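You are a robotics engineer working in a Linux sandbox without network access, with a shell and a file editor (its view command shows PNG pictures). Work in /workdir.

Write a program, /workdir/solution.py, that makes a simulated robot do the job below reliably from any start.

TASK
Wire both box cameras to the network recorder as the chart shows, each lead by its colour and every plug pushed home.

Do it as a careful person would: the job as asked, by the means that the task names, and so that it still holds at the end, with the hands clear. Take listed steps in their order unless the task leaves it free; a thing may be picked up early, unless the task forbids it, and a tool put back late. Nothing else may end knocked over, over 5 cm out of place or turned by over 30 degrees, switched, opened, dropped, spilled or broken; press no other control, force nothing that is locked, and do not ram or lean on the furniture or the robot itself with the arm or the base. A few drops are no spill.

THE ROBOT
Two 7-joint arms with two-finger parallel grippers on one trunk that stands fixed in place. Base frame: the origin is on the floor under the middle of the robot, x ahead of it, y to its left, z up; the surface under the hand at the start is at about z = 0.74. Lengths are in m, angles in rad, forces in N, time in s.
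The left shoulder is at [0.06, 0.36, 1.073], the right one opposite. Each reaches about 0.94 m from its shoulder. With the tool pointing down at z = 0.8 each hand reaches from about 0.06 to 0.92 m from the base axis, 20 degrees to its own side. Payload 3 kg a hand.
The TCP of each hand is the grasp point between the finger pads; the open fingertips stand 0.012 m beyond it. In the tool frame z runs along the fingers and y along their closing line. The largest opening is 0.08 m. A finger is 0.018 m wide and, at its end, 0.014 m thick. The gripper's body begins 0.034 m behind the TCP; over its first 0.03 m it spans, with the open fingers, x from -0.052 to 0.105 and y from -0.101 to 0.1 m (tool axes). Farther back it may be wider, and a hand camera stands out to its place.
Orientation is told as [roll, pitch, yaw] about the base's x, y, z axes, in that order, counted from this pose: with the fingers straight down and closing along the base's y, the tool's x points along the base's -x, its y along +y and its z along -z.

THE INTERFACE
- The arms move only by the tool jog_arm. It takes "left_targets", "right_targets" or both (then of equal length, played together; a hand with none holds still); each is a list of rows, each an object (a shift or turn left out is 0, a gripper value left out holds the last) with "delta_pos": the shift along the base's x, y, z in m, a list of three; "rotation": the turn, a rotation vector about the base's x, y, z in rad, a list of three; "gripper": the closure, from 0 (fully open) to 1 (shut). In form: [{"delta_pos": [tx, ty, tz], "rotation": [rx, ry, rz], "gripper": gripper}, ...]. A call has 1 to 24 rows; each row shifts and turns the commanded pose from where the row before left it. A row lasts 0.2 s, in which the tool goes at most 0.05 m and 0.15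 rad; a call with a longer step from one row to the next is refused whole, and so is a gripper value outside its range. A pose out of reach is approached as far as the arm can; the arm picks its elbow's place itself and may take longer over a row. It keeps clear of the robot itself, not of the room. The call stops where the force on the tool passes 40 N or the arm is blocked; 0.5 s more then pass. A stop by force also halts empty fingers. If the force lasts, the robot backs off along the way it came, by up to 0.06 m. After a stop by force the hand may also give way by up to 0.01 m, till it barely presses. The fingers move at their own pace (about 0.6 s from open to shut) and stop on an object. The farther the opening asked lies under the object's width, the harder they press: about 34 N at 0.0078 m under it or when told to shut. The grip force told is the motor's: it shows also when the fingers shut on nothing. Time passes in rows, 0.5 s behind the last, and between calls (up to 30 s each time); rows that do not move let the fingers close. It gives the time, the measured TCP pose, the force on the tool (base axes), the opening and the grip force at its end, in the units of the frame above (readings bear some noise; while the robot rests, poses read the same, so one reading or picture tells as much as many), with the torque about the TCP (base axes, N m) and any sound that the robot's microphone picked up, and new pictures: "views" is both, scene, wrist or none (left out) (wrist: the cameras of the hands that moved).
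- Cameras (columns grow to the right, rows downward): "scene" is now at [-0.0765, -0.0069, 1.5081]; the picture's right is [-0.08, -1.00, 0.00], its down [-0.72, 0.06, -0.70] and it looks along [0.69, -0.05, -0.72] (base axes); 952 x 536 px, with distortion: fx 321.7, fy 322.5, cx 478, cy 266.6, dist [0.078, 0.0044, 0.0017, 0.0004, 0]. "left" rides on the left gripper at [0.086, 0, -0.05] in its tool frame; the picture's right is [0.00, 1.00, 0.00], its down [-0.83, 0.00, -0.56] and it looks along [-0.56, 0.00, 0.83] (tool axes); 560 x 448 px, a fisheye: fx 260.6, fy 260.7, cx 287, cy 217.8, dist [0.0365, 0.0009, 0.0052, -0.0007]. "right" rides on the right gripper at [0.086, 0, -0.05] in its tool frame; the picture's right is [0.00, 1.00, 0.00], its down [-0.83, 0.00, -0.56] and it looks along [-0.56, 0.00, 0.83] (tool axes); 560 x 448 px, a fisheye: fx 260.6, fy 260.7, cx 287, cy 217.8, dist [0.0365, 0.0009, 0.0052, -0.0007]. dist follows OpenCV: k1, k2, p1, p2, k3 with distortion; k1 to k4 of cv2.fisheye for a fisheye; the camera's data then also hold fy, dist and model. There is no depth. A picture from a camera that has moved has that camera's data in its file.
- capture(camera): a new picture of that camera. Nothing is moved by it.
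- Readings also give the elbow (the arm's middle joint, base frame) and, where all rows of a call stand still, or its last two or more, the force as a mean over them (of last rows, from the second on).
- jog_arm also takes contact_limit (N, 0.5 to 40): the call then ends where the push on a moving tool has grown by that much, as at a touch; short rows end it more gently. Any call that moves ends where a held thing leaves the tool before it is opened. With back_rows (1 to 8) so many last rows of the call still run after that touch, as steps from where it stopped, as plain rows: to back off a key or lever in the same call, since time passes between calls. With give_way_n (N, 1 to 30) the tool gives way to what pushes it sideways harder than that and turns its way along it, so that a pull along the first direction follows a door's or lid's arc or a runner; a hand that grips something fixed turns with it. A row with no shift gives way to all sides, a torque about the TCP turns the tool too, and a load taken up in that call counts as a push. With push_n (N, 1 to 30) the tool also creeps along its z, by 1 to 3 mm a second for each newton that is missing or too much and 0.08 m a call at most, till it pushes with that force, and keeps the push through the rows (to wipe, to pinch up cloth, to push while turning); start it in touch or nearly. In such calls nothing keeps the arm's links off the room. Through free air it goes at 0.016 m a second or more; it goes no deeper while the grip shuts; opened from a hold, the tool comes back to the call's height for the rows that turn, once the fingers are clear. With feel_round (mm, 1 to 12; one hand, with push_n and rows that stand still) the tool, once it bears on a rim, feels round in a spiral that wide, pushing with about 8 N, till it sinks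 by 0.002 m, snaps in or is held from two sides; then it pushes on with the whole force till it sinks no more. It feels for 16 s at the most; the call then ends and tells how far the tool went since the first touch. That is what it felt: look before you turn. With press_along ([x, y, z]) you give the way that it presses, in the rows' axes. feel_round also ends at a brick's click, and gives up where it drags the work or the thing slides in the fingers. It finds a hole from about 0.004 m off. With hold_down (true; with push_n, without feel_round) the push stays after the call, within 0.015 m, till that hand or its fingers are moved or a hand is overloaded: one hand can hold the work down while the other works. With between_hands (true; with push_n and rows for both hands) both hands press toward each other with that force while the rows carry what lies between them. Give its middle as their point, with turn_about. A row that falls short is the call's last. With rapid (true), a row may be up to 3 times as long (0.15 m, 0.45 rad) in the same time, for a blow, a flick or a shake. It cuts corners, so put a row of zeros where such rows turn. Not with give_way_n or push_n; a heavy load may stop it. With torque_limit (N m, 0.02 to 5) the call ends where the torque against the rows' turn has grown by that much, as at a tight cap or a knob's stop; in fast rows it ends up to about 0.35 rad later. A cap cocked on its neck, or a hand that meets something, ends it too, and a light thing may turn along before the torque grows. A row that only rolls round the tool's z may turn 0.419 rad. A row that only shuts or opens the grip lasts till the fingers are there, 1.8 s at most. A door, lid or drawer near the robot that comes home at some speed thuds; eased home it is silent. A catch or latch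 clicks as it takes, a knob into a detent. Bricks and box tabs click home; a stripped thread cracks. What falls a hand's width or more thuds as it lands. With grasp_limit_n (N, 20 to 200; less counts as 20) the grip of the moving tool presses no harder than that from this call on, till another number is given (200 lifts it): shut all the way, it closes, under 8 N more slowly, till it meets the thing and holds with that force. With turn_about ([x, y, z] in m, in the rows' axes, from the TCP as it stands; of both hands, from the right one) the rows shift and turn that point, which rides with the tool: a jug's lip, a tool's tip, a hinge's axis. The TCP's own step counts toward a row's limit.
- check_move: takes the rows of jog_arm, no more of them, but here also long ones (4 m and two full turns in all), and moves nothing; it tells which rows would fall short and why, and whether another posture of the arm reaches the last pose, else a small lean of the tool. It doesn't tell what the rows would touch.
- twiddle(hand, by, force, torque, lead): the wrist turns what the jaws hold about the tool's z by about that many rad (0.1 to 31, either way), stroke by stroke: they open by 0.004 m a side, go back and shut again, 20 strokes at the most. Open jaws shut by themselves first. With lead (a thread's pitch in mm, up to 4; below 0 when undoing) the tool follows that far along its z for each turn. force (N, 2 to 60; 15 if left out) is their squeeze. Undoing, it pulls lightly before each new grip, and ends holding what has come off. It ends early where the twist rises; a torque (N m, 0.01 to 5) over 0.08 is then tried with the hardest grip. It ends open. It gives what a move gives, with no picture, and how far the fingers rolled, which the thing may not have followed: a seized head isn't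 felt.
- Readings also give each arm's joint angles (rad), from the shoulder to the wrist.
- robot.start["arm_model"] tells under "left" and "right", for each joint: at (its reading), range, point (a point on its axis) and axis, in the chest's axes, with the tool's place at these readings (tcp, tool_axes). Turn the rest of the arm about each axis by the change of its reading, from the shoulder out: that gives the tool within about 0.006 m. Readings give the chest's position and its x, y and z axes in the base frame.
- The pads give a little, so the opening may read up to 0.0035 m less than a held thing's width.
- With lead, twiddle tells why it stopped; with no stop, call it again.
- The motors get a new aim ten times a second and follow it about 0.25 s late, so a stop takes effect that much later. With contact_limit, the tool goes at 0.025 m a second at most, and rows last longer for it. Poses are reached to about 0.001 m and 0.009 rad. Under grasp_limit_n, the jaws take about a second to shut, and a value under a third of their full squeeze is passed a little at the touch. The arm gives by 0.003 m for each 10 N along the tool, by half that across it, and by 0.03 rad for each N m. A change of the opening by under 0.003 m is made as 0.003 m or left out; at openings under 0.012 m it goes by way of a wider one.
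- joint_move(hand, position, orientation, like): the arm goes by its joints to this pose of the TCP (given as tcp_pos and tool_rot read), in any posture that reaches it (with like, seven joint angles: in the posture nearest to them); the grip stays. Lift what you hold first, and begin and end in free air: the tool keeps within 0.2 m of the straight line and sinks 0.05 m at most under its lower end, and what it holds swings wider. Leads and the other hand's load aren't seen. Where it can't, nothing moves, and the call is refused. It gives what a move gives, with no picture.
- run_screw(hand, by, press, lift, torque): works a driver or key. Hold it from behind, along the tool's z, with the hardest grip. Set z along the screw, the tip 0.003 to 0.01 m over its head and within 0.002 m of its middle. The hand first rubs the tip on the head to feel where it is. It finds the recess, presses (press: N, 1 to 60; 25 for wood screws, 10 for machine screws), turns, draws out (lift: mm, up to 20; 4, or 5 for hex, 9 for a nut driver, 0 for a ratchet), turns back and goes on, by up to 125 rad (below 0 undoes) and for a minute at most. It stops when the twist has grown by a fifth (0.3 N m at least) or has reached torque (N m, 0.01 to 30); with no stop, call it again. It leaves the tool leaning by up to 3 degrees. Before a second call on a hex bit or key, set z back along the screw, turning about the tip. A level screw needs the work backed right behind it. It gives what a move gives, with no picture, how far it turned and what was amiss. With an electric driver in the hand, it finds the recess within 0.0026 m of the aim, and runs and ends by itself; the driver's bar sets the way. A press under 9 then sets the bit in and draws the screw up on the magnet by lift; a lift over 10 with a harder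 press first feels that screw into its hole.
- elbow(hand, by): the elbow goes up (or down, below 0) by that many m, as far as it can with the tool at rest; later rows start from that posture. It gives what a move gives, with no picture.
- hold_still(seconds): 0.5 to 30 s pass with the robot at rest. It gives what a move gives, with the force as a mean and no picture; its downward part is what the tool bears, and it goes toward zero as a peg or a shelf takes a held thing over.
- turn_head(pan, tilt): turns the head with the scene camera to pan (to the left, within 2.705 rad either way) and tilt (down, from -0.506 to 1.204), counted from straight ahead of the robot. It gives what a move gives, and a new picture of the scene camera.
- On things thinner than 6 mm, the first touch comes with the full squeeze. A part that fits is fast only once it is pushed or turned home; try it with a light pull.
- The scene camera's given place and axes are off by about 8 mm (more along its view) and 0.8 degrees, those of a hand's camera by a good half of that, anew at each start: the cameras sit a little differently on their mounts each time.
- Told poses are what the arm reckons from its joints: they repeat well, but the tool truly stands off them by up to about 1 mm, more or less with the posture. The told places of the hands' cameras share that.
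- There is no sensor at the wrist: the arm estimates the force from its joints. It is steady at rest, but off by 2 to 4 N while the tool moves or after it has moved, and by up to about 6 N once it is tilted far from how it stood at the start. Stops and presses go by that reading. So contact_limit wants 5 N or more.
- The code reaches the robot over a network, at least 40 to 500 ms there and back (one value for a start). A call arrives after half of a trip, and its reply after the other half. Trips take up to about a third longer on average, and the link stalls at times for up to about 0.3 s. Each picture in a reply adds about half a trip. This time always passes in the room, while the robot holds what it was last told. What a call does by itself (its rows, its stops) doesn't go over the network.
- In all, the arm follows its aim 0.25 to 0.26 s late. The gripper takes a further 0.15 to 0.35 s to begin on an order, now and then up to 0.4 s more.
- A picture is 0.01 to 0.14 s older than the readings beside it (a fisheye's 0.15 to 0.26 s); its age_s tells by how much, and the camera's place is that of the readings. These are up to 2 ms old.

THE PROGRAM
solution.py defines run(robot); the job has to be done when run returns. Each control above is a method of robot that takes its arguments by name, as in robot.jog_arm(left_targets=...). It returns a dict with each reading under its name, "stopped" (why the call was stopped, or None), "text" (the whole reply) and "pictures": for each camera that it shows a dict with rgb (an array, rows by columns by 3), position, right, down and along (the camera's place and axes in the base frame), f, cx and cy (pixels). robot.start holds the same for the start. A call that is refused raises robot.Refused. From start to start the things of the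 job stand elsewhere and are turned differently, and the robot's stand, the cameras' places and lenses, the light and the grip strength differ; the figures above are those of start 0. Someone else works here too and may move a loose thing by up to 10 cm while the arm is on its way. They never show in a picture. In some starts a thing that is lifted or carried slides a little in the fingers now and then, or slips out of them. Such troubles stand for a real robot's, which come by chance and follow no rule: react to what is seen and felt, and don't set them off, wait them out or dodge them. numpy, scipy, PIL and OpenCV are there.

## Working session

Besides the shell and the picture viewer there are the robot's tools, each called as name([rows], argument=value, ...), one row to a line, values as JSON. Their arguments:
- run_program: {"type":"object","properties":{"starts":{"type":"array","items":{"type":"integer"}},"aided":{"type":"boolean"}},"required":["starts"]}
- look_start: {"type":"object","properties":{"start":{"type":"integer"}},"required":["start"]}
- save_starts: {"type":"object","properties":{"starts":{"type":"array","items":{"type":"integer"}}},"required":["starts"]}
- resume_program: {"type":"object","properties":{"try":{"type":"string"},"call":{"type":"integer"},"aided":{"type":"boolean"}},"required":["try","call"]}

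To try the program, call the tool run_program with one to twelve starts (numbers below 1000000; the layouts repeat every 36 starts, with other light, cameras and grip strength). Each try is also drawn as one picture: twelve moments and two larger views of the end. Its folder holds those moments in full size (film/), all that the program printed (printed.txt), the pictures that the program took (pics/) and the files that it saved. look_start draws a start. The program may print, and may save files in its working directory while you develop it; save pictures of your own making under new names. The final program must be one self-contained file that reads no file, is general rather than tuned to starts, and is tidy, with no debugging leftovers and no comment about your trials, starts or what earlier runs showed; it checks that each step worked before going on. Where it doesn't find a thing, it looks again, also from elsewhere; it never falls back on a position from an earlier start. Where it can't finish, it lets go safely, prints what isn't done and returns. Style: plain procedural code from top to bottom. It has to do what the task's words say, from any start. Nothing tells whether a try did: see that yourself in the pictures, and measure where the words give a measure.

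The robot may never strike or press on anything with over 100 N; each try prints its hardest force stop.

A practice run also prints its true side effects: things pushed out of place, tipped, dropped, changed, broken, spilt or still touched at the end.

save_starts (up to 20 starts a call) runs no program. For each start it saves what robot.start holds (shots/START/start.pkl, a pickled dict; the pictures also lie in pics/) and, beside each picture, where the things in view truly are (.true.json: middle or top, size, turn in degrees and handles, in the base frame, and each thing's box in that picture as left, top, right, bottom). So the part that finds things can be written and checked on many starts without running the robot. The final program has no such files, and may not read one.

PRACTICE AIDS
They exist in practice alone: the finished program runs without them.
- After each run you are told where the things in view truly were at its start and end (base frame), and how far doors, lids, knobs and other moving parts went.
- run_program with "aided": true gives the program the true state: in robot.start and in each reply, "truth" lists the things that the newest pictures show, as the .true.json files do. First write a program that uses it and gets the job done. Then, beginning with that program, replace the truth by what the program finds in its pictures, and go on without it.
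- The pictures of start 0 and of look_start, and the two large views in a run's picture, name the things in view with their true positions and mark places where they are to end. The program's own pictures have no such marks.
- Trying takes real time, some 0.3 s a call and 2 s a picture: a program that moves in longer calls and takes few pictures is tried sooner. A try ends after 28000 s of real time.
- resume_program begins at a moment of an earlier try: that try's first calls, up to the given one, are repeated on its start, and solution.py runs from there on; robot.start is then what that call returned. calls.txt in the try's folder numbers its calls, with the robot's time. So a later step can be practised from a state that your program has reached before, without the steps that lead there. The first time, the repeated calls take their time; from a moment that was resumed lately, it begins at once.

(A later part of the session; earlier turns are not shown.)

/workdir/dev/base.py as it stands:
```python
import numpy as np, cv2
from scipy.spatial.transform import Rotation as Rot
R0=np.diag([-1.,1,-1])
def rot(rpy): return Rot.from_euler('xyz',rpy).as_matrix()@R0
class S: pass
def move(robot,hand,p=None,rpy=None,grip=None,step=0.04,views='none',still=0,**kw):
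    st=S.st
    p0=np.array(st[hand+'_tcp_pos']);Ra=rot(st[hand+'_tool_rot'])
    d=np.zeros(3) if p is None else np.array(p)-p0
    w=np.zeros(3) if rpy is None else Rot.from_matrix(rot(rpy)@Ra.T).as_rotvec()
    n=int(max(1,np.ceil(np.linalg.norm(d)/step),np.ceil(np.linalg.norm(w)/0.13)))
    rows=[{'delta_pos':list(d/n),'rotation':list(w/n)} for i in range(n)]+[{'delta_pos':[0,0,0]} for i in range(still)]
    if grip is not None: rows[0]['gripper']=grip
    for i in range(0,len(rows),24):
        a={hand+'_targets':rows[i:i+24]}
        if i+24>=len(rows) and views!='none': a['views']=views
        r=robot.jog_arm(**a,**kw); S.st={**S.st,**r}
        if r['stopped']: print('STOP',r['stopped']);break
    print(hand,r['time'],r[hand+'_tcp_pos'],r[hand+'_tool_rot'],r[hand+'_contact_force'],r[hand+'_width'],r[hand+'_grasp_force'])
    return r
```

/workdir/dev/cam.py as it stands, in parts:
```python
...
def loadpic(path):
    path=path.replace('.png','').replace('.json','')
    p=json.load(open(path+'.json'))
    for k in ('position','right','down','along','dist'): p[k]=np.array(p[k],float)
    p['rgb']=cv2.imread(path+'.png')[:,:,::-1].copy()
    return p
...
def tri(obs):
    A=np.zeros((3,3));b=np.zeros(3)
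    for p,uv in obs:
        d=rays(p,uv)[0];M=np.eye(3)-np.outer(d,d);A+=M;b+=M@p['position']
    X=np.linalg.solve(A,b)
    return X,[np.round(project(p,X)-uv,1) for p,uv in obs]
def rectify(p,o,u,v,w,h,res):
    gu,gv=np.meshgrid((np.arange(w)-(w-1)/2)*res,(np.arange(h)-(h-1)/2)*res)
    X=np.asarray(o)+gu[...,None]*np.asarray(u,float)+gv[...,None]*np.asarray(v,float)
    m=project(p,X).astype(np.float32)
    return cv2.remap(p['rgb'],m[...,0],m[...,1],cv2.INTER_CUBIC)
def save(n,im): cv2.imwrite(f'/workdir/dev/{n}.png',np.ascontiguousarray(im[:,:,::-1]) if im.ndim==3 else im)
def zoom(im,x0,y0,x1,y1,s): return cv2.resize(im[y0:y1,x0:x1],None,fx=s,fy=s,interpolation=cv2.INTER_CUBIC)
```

```bash
cd /workdir; ls runs/003_start0 runs/003_start0/pics; cat runs/003_start0/calls.txt | cut -c1-200 | head -40; head -40 runs/003_start0/printed.txt; cd dev; python3 - <<'E'
from cam import *
fs=sorted(f for f in glob.glob('../runs/003_start0/pics/*.png') if 'scene' not in f)
ims=[]
for f in fs:
    im=loadpic(f)['rgb'][::-1,::-1].copy(); cv2.putText(im,os.path.basename(f),(5,20),0,0.6,(255,0,0),2); ims.append(im)
print(len(ims))
ims=ims[-19:]
save('a',np.vstack([np.hstack(ims[r*3:r*3+3]) for r in range(3)]))
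save('b',np.vstack([np.hstack(ims[r*3:r*3+3]) for r in range(3,6)]))
E
```

```text
runs/003_start0:
calls.txt
film
film.png
pics
printed.txt
solution.py

runs/003_start0/pics:
000_left.json
000_left.png
000_right.json
000_right.png
000_scene.json
000_scene.png
001_left.json
001_left.png
002_left.json
002_left.png
003_left.json
003_left.png
005_left.json
005_left.png
006_left.json
006_left.png
007_left.json
007_left.png
009_left.json
009_left.png
010_left.json
010_left.png
011_left.json
011_left.png
014_left.json
014_left.png
015_left.json
015_left.png
018_left.json
018_left.png
019_left.json
019_left.png
020_left.json
020_left.png
020_scene.json
020_scene.png
022_right.json
022_right.png
023_right.json
023_right.png
025_right.json
025_right.png
026_right.json
026_right.png
027_right.json
027_right.png
029_right.json
029_right.png
030_right.json
030_right.png
030_scene.json
030_scene.png
1 2.4 s jog_arm
2 4.4 s jog_arm
3 6.1 s jog_arm
4 7.9 s jog_arm
5 10.1 s jog_arm
6 12.0 s jog_arm
7 14.0 s jog_arm
8 16.3 s jog_arm
9 18.0 s jog_arm
10 19.1 s jog_arm
11 21.0 s jog_arm
12 22.6 s jog_arm
13 23.7 s jog_arm
14 26.9 s jog_arm
15 28.5 s jog_arm
16 32.4 s jog_arm
17 34.6 s jog_arm
18 37.0 s jog_arm
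19 39.1 s jog_arm
20 40.8 s jog_arm
21 43.2 s jog_arm
22 45.0 s jog_arm
23 46.5 s jog_arm
24 48.6 s jog_arm
left 2.4 [0.6604, 0.3298, 0.8997] [0.0, 0.001, 0.0] [-1.6, 0.4, 1.6] 0.0799 0.1
time: 2.4
left_tcp_pos: [0.6604, 0.3298, 0.8997]
left_tool_rot: [0.0, 0.001, 0.0]
left_contact_force: [-1.6, 0.4, 1.6]
left_mean force: [-0.69, 0.38, 0.96]
left_moment: [-0.07, -0.11, -0.02]
left_width: 0.0799
left_grasp_force: 0.1
left_joint angles: [0.045, 0.38, 0.005, 2.023, -0.003, 0.738, 0.052]
left_elbow: [0.2539, 0.3509, 1.336]
right_tcp_pos: [0.565, -0.262, 1.0743]
right_tool_rot: [0.0, 0.002, 0.002]
right_contact_force: [-0.5, 0.5, -1.4]
right_mean force: [-0.53, 0.69, -1.21]
right_moment: [-0.04, -0.02, -0.01]
right_width: 0.0799
right_grasp_force: 0.0
right_joint angles: [0.106, -0.099, 0.082, 2.176, 0.01, 1.065, 0.183]
right_elbow: [0.1088, -0.348, 1.3959]
left joints allow a turn about the tool's z of: [4.363, -2.618]
chest position: [0.0002, 0.0, 1.073]
chest axes: [[1.0, 0.0, -0.0001], [0.0, 1.0, 0.0], [0.0001, 0.0, 1.0]]
head pan, tilt: [-0.079, 0.803]
left 4.4 [0.6999, 0.33, 0.7996] [0.0, 0.001, 0.0] [-0.4, -0.8, 1.2] 0.0799 0.1
left 6.1 [0.7503, 0.33, 0.7902] [0.0, 0.001, 0.0] [-2.0, 0.7, 0.8] 0.0799 0.0
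left 7.9 [0.75, 0.2803, 0.7903] [0.002, 0.001, 0.0] [-0.9, 2.1, -0.4] 0.0799 0.1
left 10.1 [0.7498, 0.1392, 0.7893] [0.002, 0.001, -0.002] [0.5, -0.6, 1.8] 0.0799 0.1
left 12.0 [0.7505, 0.0601, 0.7906] [-0.001, -0.007, 0.0] [1.0, 1.3, 0.4] 0.0799 0.0
left 14.0 [0.6996, 0.1007, 0.8405] [-0.001, 0.0, 0.002] [-0.1, 1.2, 2.3] 0.0799 0.1
left 16.3 [0.7024, 0.2906, 0.7993] [-0.001, 0.0, 0.0] [-0.6, 0.2, 1.6] 0.0799 0.0
left 18.0 [0.7022, 0.2911, 0.7652] [-0.001, 0.0, 0.0] [-0.8, 0.9, 0.7] 0.0799 0.1
left 19.1 [0.701, 0.2914, 0.8001] [-0.001, -0.002, 0.0] [0.3, -0.6, 1.4] 0.0799 0.0
left 21.0 [0.6272, 0.3301, 0.8004] [-0.002, 0.007, 0.331] [-0.1, 1.2, 2.2] 0.0799 0.1
left 22.6 [0.6271, 0.3294, 0.7651] [0.001, -0.003, 0.33] [1.1, 0.8, 0.8] 0.0799 0.0
left 23.7 [0.6267, 0.3302, 0.7996] [0.003, -0.005, 0.33] [0.0, 0.1, 0.9] 0.0799 0.1
left 26.9 [0.6269, 0.3306, 0.7996] [0.0, 0.009, 1.566] [0.2, 1.2, 0.7] 0.0799 0.1
left 28.5 [0.6274, 0.3297, 0.7652] [-0.002, 0.0, 1.573] [-1.9, 0.2, 1.9] 0.0799 0.0
left 32.4 [0.6273, 0.3298, 0.8497] [0.002, -0.007, -0.002] [0.8, -0.9, -0.8] 0.0799 0.0
left 34.6 [0.6005, 0.3597, 1.0002] [-0.001, 0.003, 0.005] [1.1, 0.0, 0.4] 0.0799 0.0
23
```

View /workdir/dev/a.png

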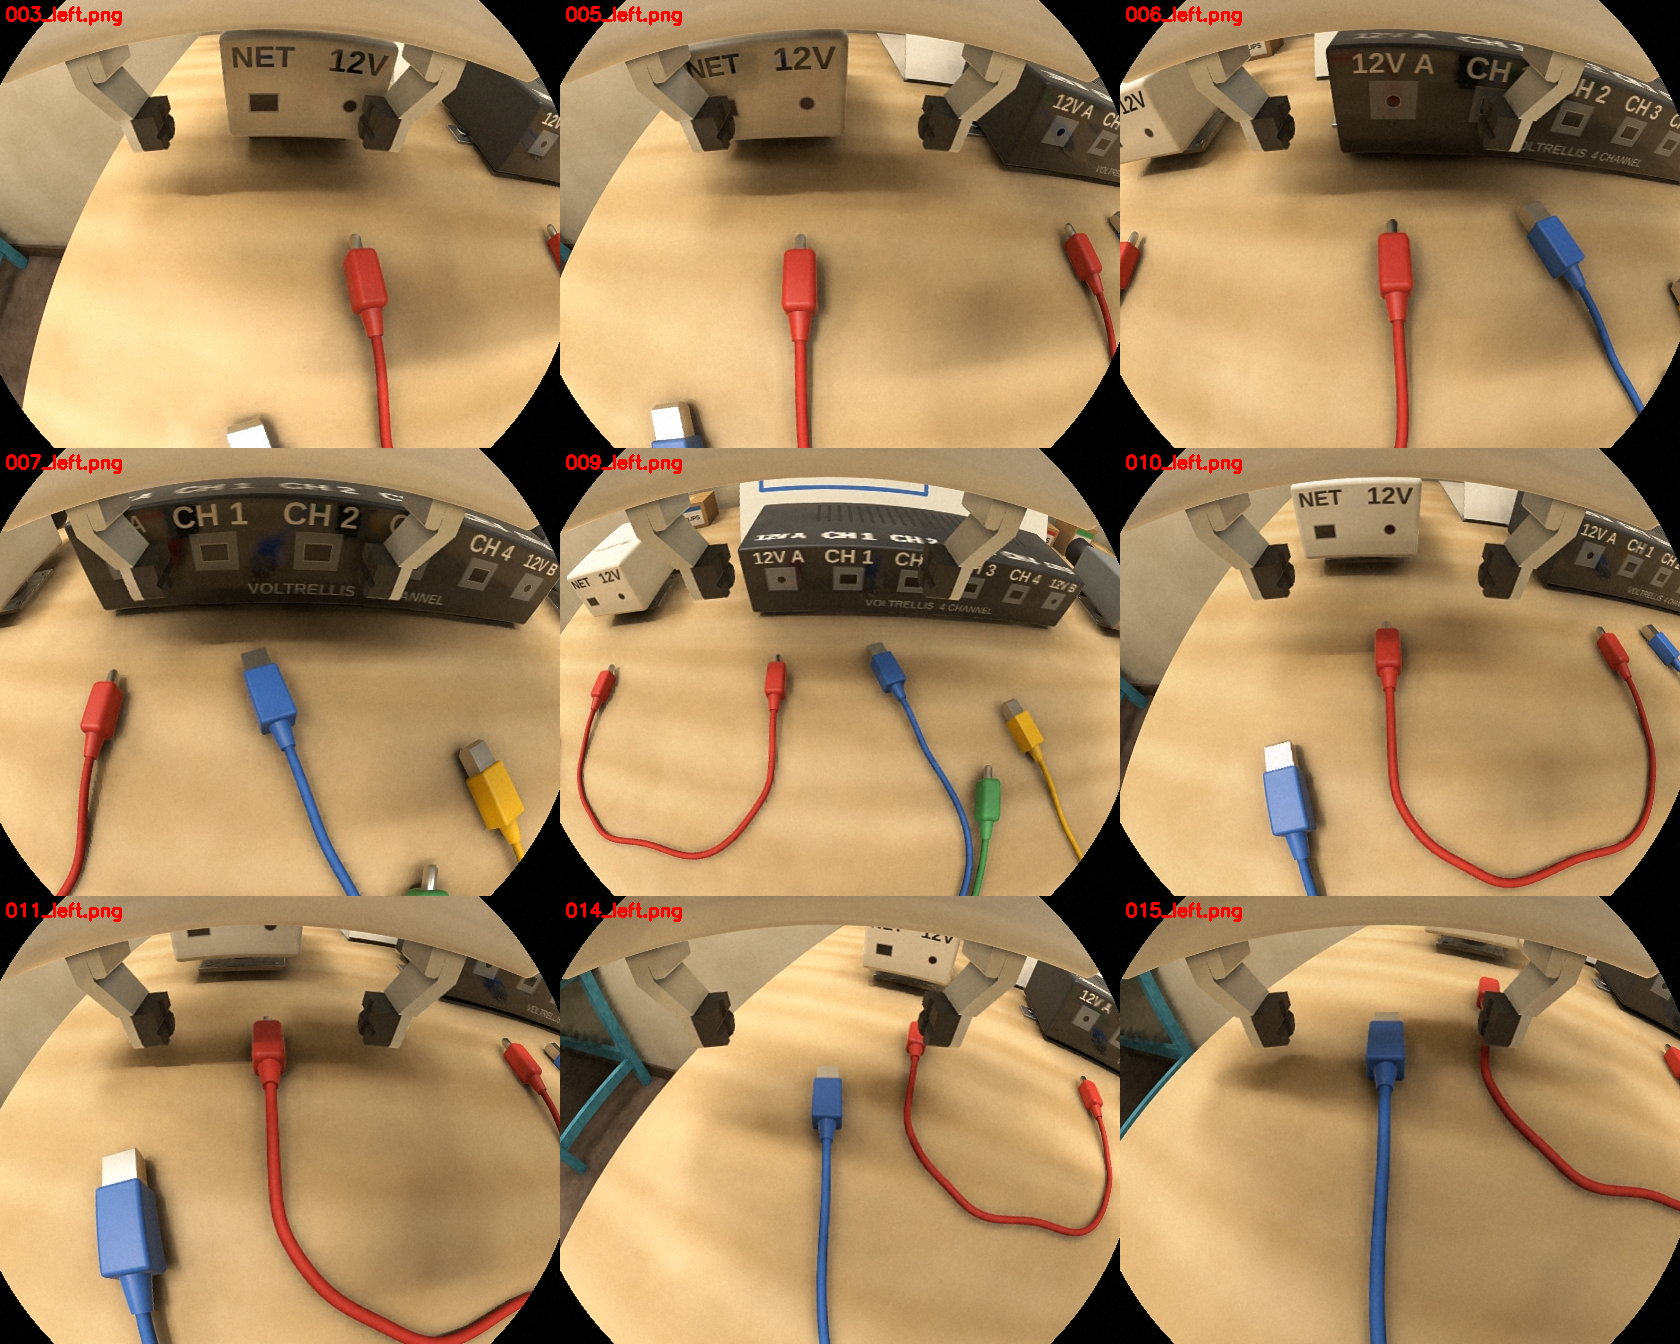

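View /workdir/dev/b.png

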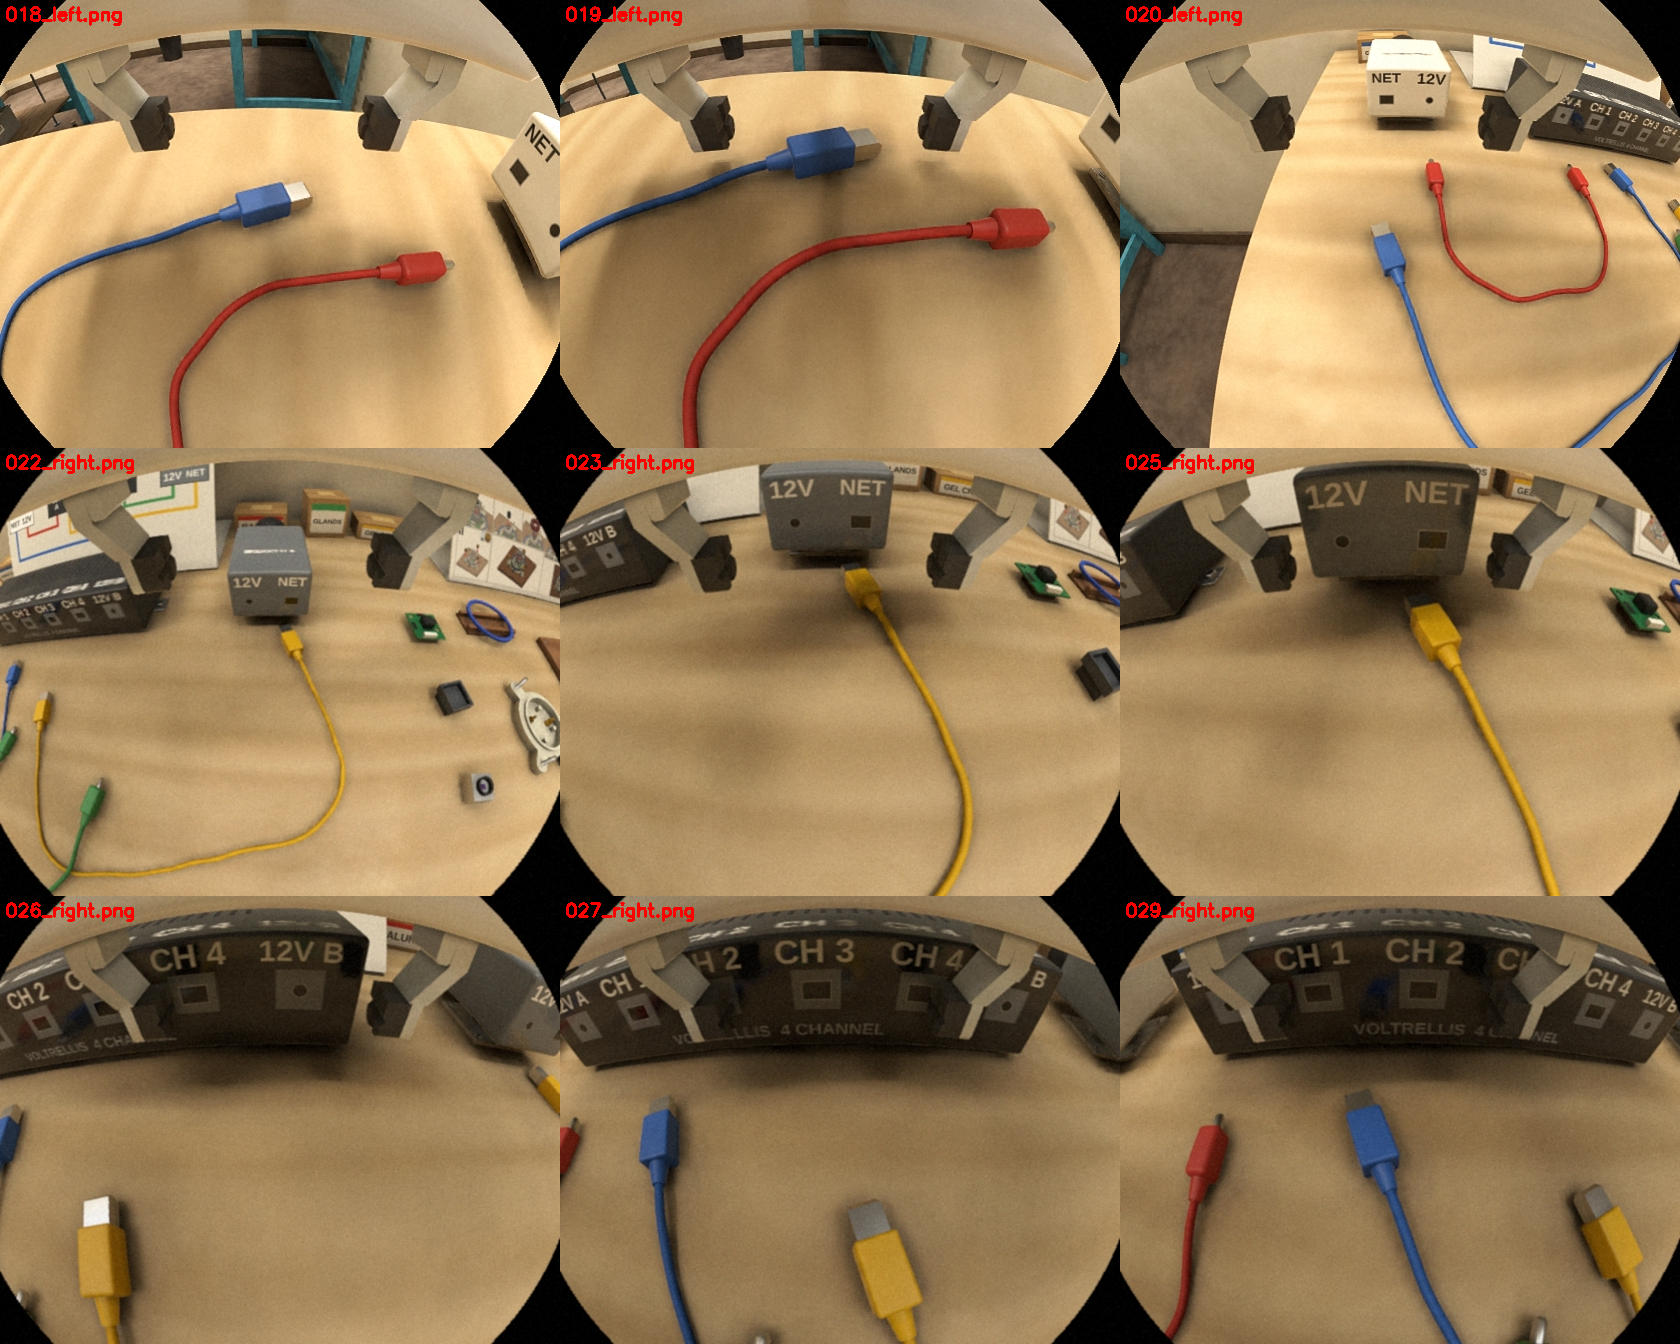

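```bash
cd /workdir/dev; python3 - <<'E'
from cam import *
P=lambda n:loadpic(f'../runs/003_start0/pics/{n}.png')
def f(u,v,c,r): return np.array([559-(u-560*c),447-(v-448*r)],float)
print('white net',tri([(P('003_left'),f(264,102,0,0)),(P('010_left'),f(1325,531,2,1)),(P('020_left'),f(1386,100,2,0)),(P('014_left'),f(884,950,1,2)),(P('009_left'),f(593,601,1,1))]))
print('white 12',tri([(P('003_left'),f(349,106,0,0)),(P('005_left'),f(807,103,1,0)),(P('010_left'),f(1390,529,2,1)),(P('020_left'),f(1429,100,2,0)),(P('014_left'),f(932,960,1,2))]))
print('white top',tri([(P('010_left'),f(1292,484,2,1)),(P('020_left'),f(1366,69,2,0))]))
print('A',tri([(P('006_left'),f(1393,101,2,0)),(P('005_left'),f(1061,132,1,0)),(P('009_left'),f(781,579,1,1))]))
print('ch1',tri([(P('007_left'),f(214,552,0,1)),(P('009_left'),f(848,579,1,1)),(P('005_left'),f(1102,145,1,0))]))
print('ch2',tri([(P('007_left'),f(317,552,0,1)),(P('006_left'),f(1572,119,2,0))]))
print('ch4',tri([(P('007_left'),f(479,575,0,1)),(P('006_left'),f(1667,144,2,0)),(P('009_left'),f(1017,594,1,1))]))
print('rec top',tri([(P('006_left'),f(1325,48,2,0)),(P('009_left'),f(739,548,1,1))]))
print('g12',tri([(P('022_right'),f(249,602,0,1)),(P('023_right'),f(795,523,1,1)),(P('025_right'),f(1342,541,2,1))]))
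print('gnet',tri([(P('022_right'),f(291,601,0,1)),(P('023_right'),f(861,522,1,1)),(P('025_right'),f(1432,540,2,1))]))
print('ch4r',tri([(P('026_right'),f(194,994,0,2)),(P('029_right'),f(1597,1012,2,2))]))
print('Br',tri([(P('026_right'),f(300,990,0,2)),(P('029_right'),f(1647,1026,2,2)),(P('023_right'),f(610,556,1,1))]))
E
```

```text
white net (array([0.77771896, 0.33467108, 0.77852591]), [array([ 1.3, -1.9]), array([ 0.7, -1. ]), array([-0.6,  1.2]), array([-0.4,  2.2]), array([-1. , -1.4])])
white 12 (array([0.78131003, 0.29249548, 0.77657493]), [array([ 1.5, -0.7]), array([-0.7, -1.4]), array([ 0.6, -0.9]), array([-0.2,  0.5]), array([-0.9,  1.2])])
white top (array([0.78188262, 0.35228255, 0.81060708]), [array([ 1.2, -2.8]), array([-0.9,  1.8])])
A (array([0.77893198, 0.13905535, 0.7779899 ]), [array([ 0.3, -0.5]), array([-0.1,  0.5]), array([-0.2, -0.1])])
ch1 (array([0.78023344, 0.08873425, 0.77687992]), [array([-0.3, -3.4]), array([0.2, 0.6]), array([-0.5,  1.7])])
ch2 (array([0.78051147, 0.03835295, 0.77761358]), [array([ 0.1, -1.3]), array([-0.2,  1.1])])
ch4 (array([ 0.78503157, -0.06762294,  0.77384329]), [array([ 0.6, -2. ]), array([-0.5,  0.4]), array([-0.,  1.])])
rec top (array([0.7855151 , 0.16893652, 0.80412924]), [array([-1.1, -0.5]), array([0.7, 0.3])])
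g12 (array([ 0.77471629, -0.2684267 ,  0.78544861]), [array([0.2, 0.1]), array([-0.2,  0.7]), array([-0. , -1.1])])
gnet (array([ 0.77745373, -0.30972623,  0.78451541]), [array([0.3, 0.1]), array([0. , 0.3]), array([-0.6, -0.7])])
ch4r (array([ 0.7771842 , -0.06411984,  0.78475735]), [array([-0. ,  0.1]), array([ 0., -0.])])
Br (array([ 0.7782844 , -0.11358035,  0.78348067]), [array([ 0.4, -2.2]), array([ 0.1, -0.9]), array([0.2, 1.9])])
```

```bash
cd /workdir; cat dev/base.py > solution.py; cat >> solution.py <<'E'
def run(robot):
    S.st=robot.start
    move(robot,'left',[0.45,0.15,0.85],[0,-0.0,0],still=2)
    move(robot,'left',[0.42,0.15,0.88],[0,0.4,0],still=2)
    for g in (0,0.3,0.6,0.8,1.0):
        move(robot,'left',None,None,grip=g,views='wrist',still=6)
    move(robot,'left',[0.66,0.25,0.85],[0,0,0],grip=0,still=2)
    for p,r in (([0.73,0.31,0.80],[0,0,0]),([0.73,0.31,0.81],[0,-0.25,0]),([0.73,0.29,0.83],[0,0,0.5]),([0.73,0.30,0.83],[0,-0.2,-0.5]),
                ([0.70,0.25,0.83],[0.3,-0.2,-0.2]),([0.70,0.25,0.83],[-0.3,-0.2,0.2]),([0.66,0.22,0.82],[0,-0.35,0]),([0.66,0.22,0.90],[0,-0.2,0]),
                ([0.72,0.15,0.83],[0,-0.2,-0.7]),([0.72,0.11,0.81],[0,-0.25,0]),([0.70,0.08,0.83],[0,-0.2,0.6]),([0.72,0.02,0.81],[0,-0.25,0]),
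                ([0.62,0.02,0.85],[0,-0.3,0]),([0.72,-0.06,0.81],[0,-0.3,0]),([0.68,-0.12,0.83],[0,-0.3,-0.5])):
        move(robot,'left',p,r,views='wrist',still=4)
    move(robot,'left',[0.6,0.36,0.95],[0,0,0])
    move(robot,'right',[0.42,-0.25,0.88],[0,0.4,0],still=2)
    for g in (0,0.3,0.6,0.8,1.0):
        move(robot,'right',None,None,grip=g,views='wrist',still=6)
    move(robot,'right',[0.66,-0.25,0.85],[0,0,0],grip=0,still=2)
    for p,r in (([0.73,0.29,0.80],[0,0,0]),([0.73,0.29,0.81],[0,-0.25,0]),([0.73,0.27,0.83],[0,0,0.5]),([0.73,0.28,0.83],[0,-0.2,-0.5]),
                ([0.70,0.23,0.83],[0.3,-0.2,-0.2]),([0.70,0.23,0.83],[-0.3,-0.2,0.2]),([0.66,0.20,0.82],[0,-0.35,0]),([0.66,0.20,0.90],[0,-0.2,0]),
                ([0.72,0.13,0.83],[0,-0.2,-0.7]),([0.72,0.09,0.81],[0,-0.25,0]),([0.70,0.06,0.83],[0,-0.2,0.6]),([0.72,0.0,0.81],[0,-0.25,0]),
                ([0.62,0.0,0.85],[0,-0.3,0]),([0.72,-0.08,0.81],[0,-0.3,0])):
        move(robot,'right',[p[0],-p[1],p[2]],[-r[0],r[1],-r[2]],views='wrist',still=4)
E
```

```text
(no output)
```

run_program(starts=[0], aided=true)

```text
start 0: the program ran to its end; ended at 121 s after 45 calls; force stops 0; side effects: none; picture: runs/004_start0/film.png
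truly, at the start (base frame, m): blue network lead middle [0.552, 0.155, 0.742]; blue network plug middle [0.627, 0.33, 0.746], turned -71.0 degrees; blue network plug middle [0.718, 0.06, 0.746], turned -71.0 degrees; red power lead middle [0.624, 0.21, 0.743]; red power plug middle [0.702, 0.291, 0.746], turned -88.0 degrees; red power plug middle [0.709, 0.136, 0.746], turned -87.0 degrees; yellow network lead middle [0.588, -0.212, 0.742]; yellow network plug middle [0.751, -0.31, 0.746], turned -72.0 degrees; yellow network plug middle [0.667, -0.037, 0.746], turned -74.0 degrees; green power lead middle [0.525, -0.047, 0.744]; green power plug middle [0.585, -0.14, 0.747], turned -103.0 degrees; green power plug middle [0.623, 0.007, 0.746], turned -104.0 degrees; sensor block middle [0.588, -0.469, 0.75], turned -98.0 degrees; sensor cradle middle [0.678, -0.469, 0.749], turned -80.0 degrees; camera board middle [0.778, -0.474, 0.756], turned -90.0 degrees
truly, at the end (base frame, m): blue network lead middle [0.552, 0.155, 0.742]; blue network plug middle [0.627, 0.33, 0.746], turned -71.0 degrees; blue network plug middle [0.718, 0.06, 0.746], turned -71.0 degrees; red power lead middle [0.624, 0.21, 0.743]; red power plug middle [0.702, 0.291, 0.746], turned -88.0 degrees; red power plug middle [0.709, 0.136, 0.746], turned -87.0 degrees; yellow network lead middle [0.588, -0.212, 0.742]; yellow network plug middle [0.751, -0.31, 0.746], turned -72.0 degrees; yellow network plug middle [0.667, -0.037, 0.746], turned -74.0 degrees; green power lead middle [0.525, -0.047, 0.744]; green power plug middle [0.585, -0.14, 0.747], turned -103.0 degrees; green power plug middle [0.623, 0.007, 0.746], turned -104.0 degrees; wiring chart middle [0.998, -0.001,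 0.873], turned -90.0 degrees; cable clip carton middle [1.038, 0.341, 0.762], turned -86.0 degrees
2 [0.7204, 0.1502, 0.8301] [0.005, -0.204, -0.698] [0.7, 1.9, 0.8] 0.0799 0.0
left 48.2 [0.7198, 0.1102, 0.8103] [-0.002, -0.25, -0.003] [0.1, 2.0, 1.2] 0.0799 0.0
left 50.9 [0.7003, 0.0794, 0.8299] [0.001, -0.197, 0.602] [2.4, 0.0, 1.0] 0.0799 0.1
left 53.7 [0.7194, 0.0196, 0.8099] [0.002, -0.25, 0.0] [1.1, -1.6, 3.2] 0.0799 0.1
left 56.0 [0.6206, 0.0212, 0.8494] [-0.001, -0.302, 0.0] [0.0, 1.6, 2.2] 0.0799 0.0
left 58.6 [0.7184, -0.06, 0.8106] [0.0, -0.302, 0.0] [0.7, 0.3, 1.8] 0.0799 0.0
left 61.2 [0.6814, -0.1208, 0.8304] [-0.005, -0.297, -0.497] [0.8, 0.3, -0.5] 0.0799 0.0
left 64.8 [0.5987, 0.36, 0.9494] [0.0, -0.002, -0.004] [-0.2, 0.0, 1.4] 0.0799 0.1
right 67.4 [0.4198, -0.2502, 0.8801] [0.002, 0.401, 0.0] [0.4, 0.9, -2.2] 0.0799 0.0
right 69.6 [0.4198, -0.2503, 0.8802] [0.002, 0.401, 0.0] [0.3, 1.0, -2.2] 0.0799 0.0
right 72.4 [0.4198, -0.2503, 0.8802] [0.002, 0.401, 0.0] [0.5, 0.8, -2.1] 0.0559 0.1
right 75.2 [0.4198, -0.2503, 0.8802] [0.002, 0.401, 0.0] [0.3, 1.0, -2.2] 0.0318 0.0
right 77.7 [0.4198, -0.2503, 0.8802] [0.002, 0.401, 0.0] [0.3, 0.7, -2.2] 0.0159 0.0
right 80.6 [0.4198, -0.2503, 0.8802] [0.002, 0.401, 0.0] [0.4, 0.9, -2.3] 0.0 26.5
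right 83.3 [0.6597, -0.2502, 0.85] [-0.005, -0.002, -0.002] [1.6, 0.0, -1.1] 0.0795 0.0
right 85.5 [0.7295, -0.2898, 0.7994] [0.004, -0.002, 0.0] [1.5, 0.6, -1.0] 0.0795 0.0
right 87.7 [0.731, -0.2899, 0.8099] [0.002, -0.246, -0.003] [-0.7, 1.8, -2.4] 0.0795 0.1
right 90.5 [0.7302, -0.2699, 0.8304] [0.004, -0.002, -0.494] [0.9, 1.8, -1.9] 0.0795 0.0
right 93.8 [0.7294, -0.2802, 0.8291] [-0.002, -0.203, 0.496] [-0.9, 0.9, -1.9] 0.0795 0.1
right 96.4 [0.7001, -0.2306, 0.8299] [-0.304, -0.197, 0.202] [0.8, -0.6, -1.9] 0.0795 0.0
right 99.4 [0.6999, -0.2297, 0.8301] [0.3, -0.201, -0.202] [1.8, -0.4, -0.6] 0.0795 0.0
right 101.8 [0.6602, -0.2, 0.8203] [0.003, -0.346, -0.004] [1.0, -1.2, -1.4] 0.0795 0.0
right 103.9 [0.6602, -0.2, 0.8996] [0.0, -0.202, 0.005] [-0.8, -0.4, -3.5] 0.0795 0.1
right 106.9 [0.7202, -0.1301, 0.83] [-0.005, -0.199, 0.696] [-0.4, 0.2, -2.5] 0.0795 0.0
right 109.9 [0.7202, -0.0893, 0.8103] [0.002, -0.248, 0.004] [-0.5, -1.3, -3.2] 0.0795 0.0
right 112.7 [0.6996, -0.0602, 0.8295] [0.004, -0.204, -0.602] [1.1, 2.6, -3.0] 0.0795 0.0
right 115.4 [0.7202, -0.0004, 0.8103] [0.002, -0.246, -0.002] [-0.5, 0.5, -1.9] 0.0795 0.2
right 117.8 [0.6203, -0.0, 0.8493] [-0.009, -0.3, 0.003] [0.4, 0.9, -2.4] 0.0795 0.0
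right 120.3 [0.7195, 0.0801, 0.8103] [0.0, -0.302, 0.0] [0.1, 0.8, -2.4] 0.0795 0.0
```

```bash
cd /workdir/dev; ls ../runs/004_start0/pics/*.png | xargs -n1 basename | tr '\n' ' '; python3 - <<'E'
from cam import *
fs=sorted(f for f in glob.glob('../runs/004_start0/pics/*left.png'))[1:6]
ims=[loadpic(f)['rgb'][::-1,::-1].copy() for f in fs]
save('a',np.vstack([zoom(ims[i],50,20,500,170,3.4) for i in (0,2)]+[zoom(ims[4],50,20,500,170,3.4)]))
E
```

```text
000_left.png 000_right.png 000_scene.png 004_left.png 005_left.png 007_left.png 008_left.png 010_left.png 013_left.png 014_left.png 015_left.png 017_left.png 018_left.png 020_left.png 021_left.png 023_left.png 024_left.png 026_left.png 027_left.png 029_left.png 030_left.png 032_left.png 033_left.png 038_right.png 039_right.png 041_right.png 042_right.png 044_right.png 047_right.png 048_right.png 049_right.png 051_right.png 052_right.png 054_right.png 055_right.png 057_right.png 058_right.png 059_right.png 061_right.png 062_right.png 063_right.png 065_right.png 
```

View /workdir/dev/a.png

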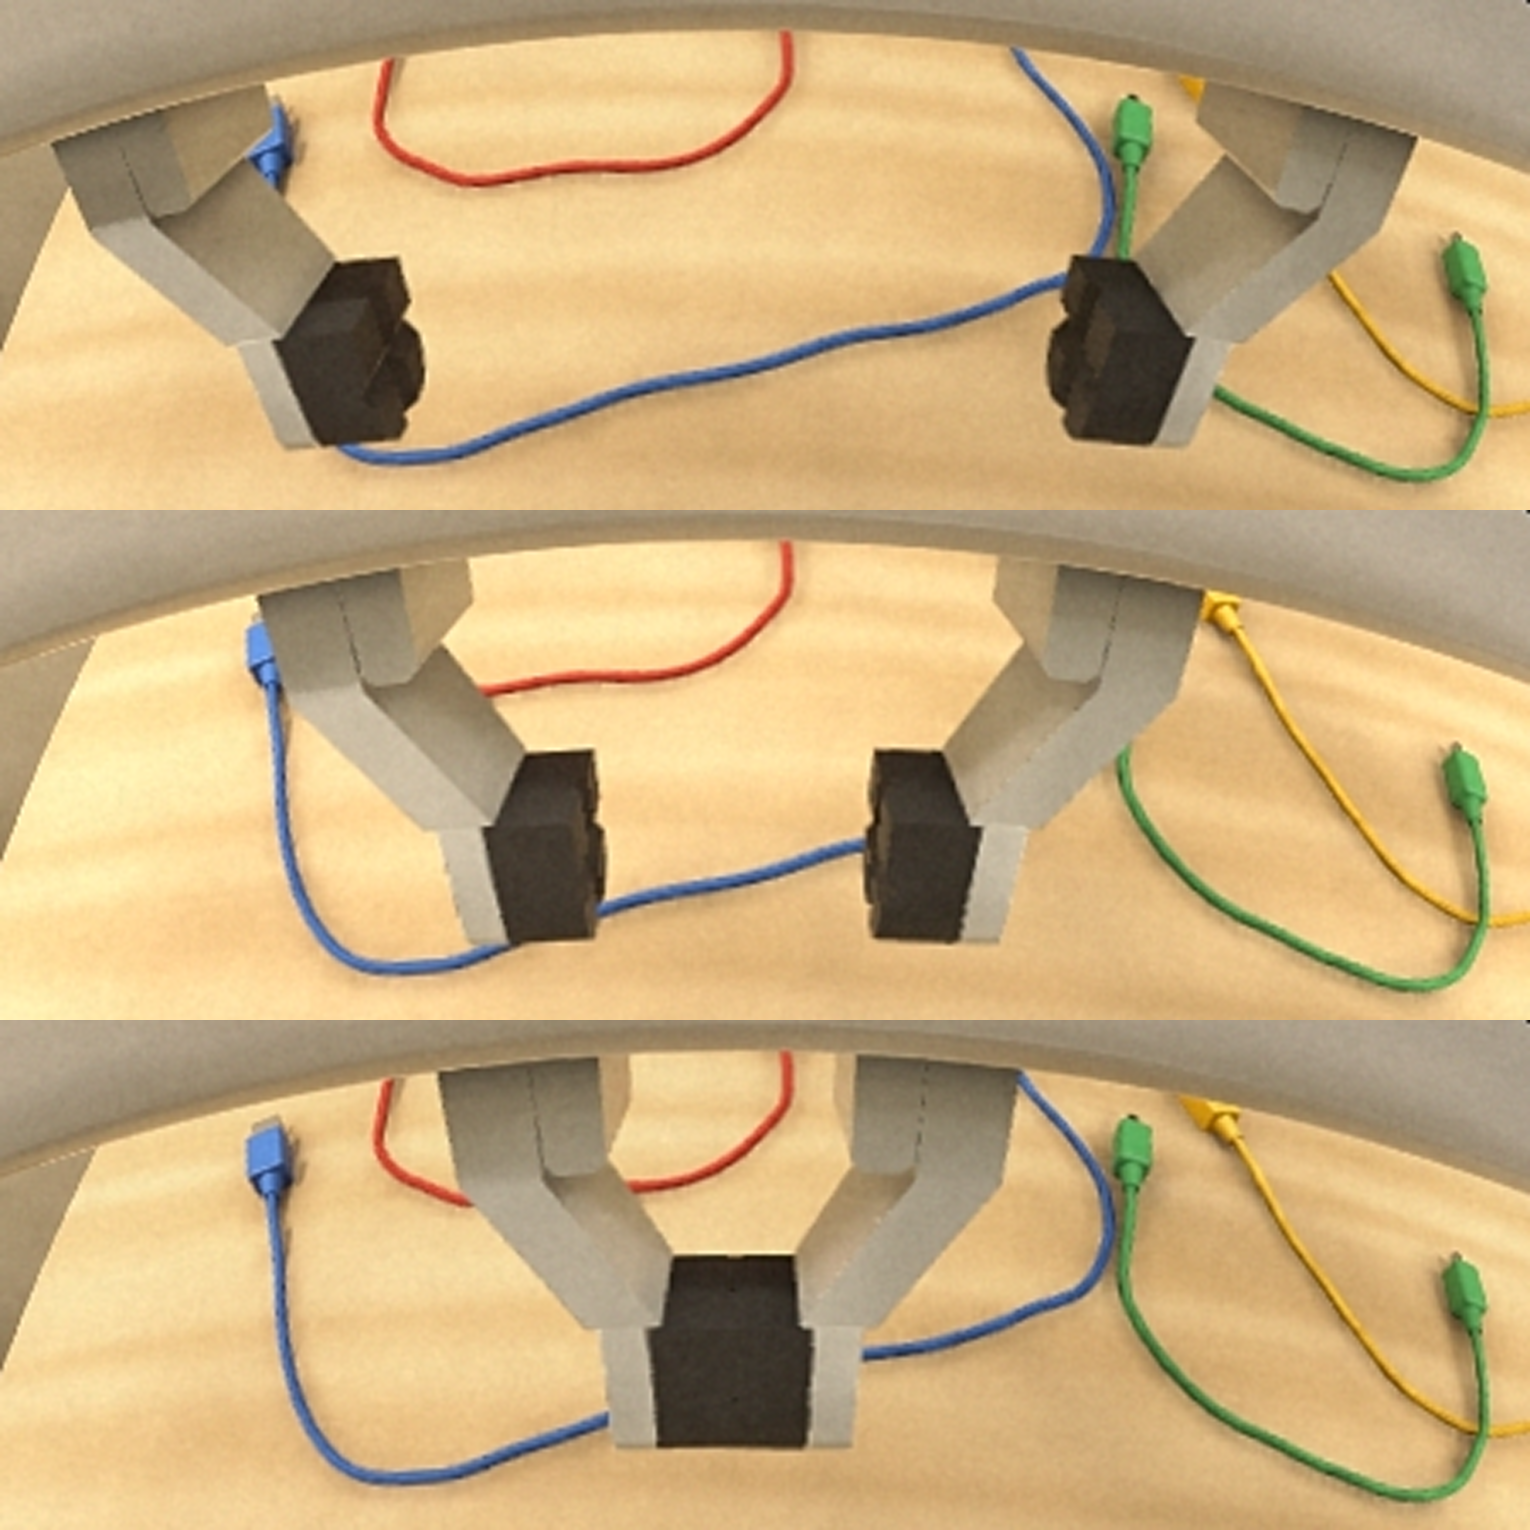

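```bash
cd /workdir/dev; python3 - <<'E'
from cam import *
P=lambda n:loadpic(f'../runs/004_start0/pics/{n}.png')
def st(im):
    im=im.astype(float); lo,hi=np.percentile(im,[1,97]); return np.clip((im-lo)/(hi-lo)*255,0,255).astype(np.uint8)
a=st(rectify(P('014_left'),[0.781,0.313,0.778],[0,-1,0],[0,0,-1],750,600,0.00015))
b=st(rectify(P('048_right'),[0.777,-0.289,0.784],[0,-1,0],[0,0,-1],750,600,0.00015))
c=st(rectify(P('026_left'),[0.781,0.114,0.778],[0,-1,0],[0,0,-1],750,600,0.00015))
d=st(rectify(P('059_right'),[0.777,-0.089,0.784],[0,-1,0],[0,0,-1],750,600,0.00015))
e=st(rectify(P('030_left'),[0.781,0.012,0.778],[0,-1,0],[0,0,-1],1500,400,0.00025))
save('a',np.vstack([np.hstack([a,b]),np.hstack([c,d]),e]))
E
```

```text
(no output)
```

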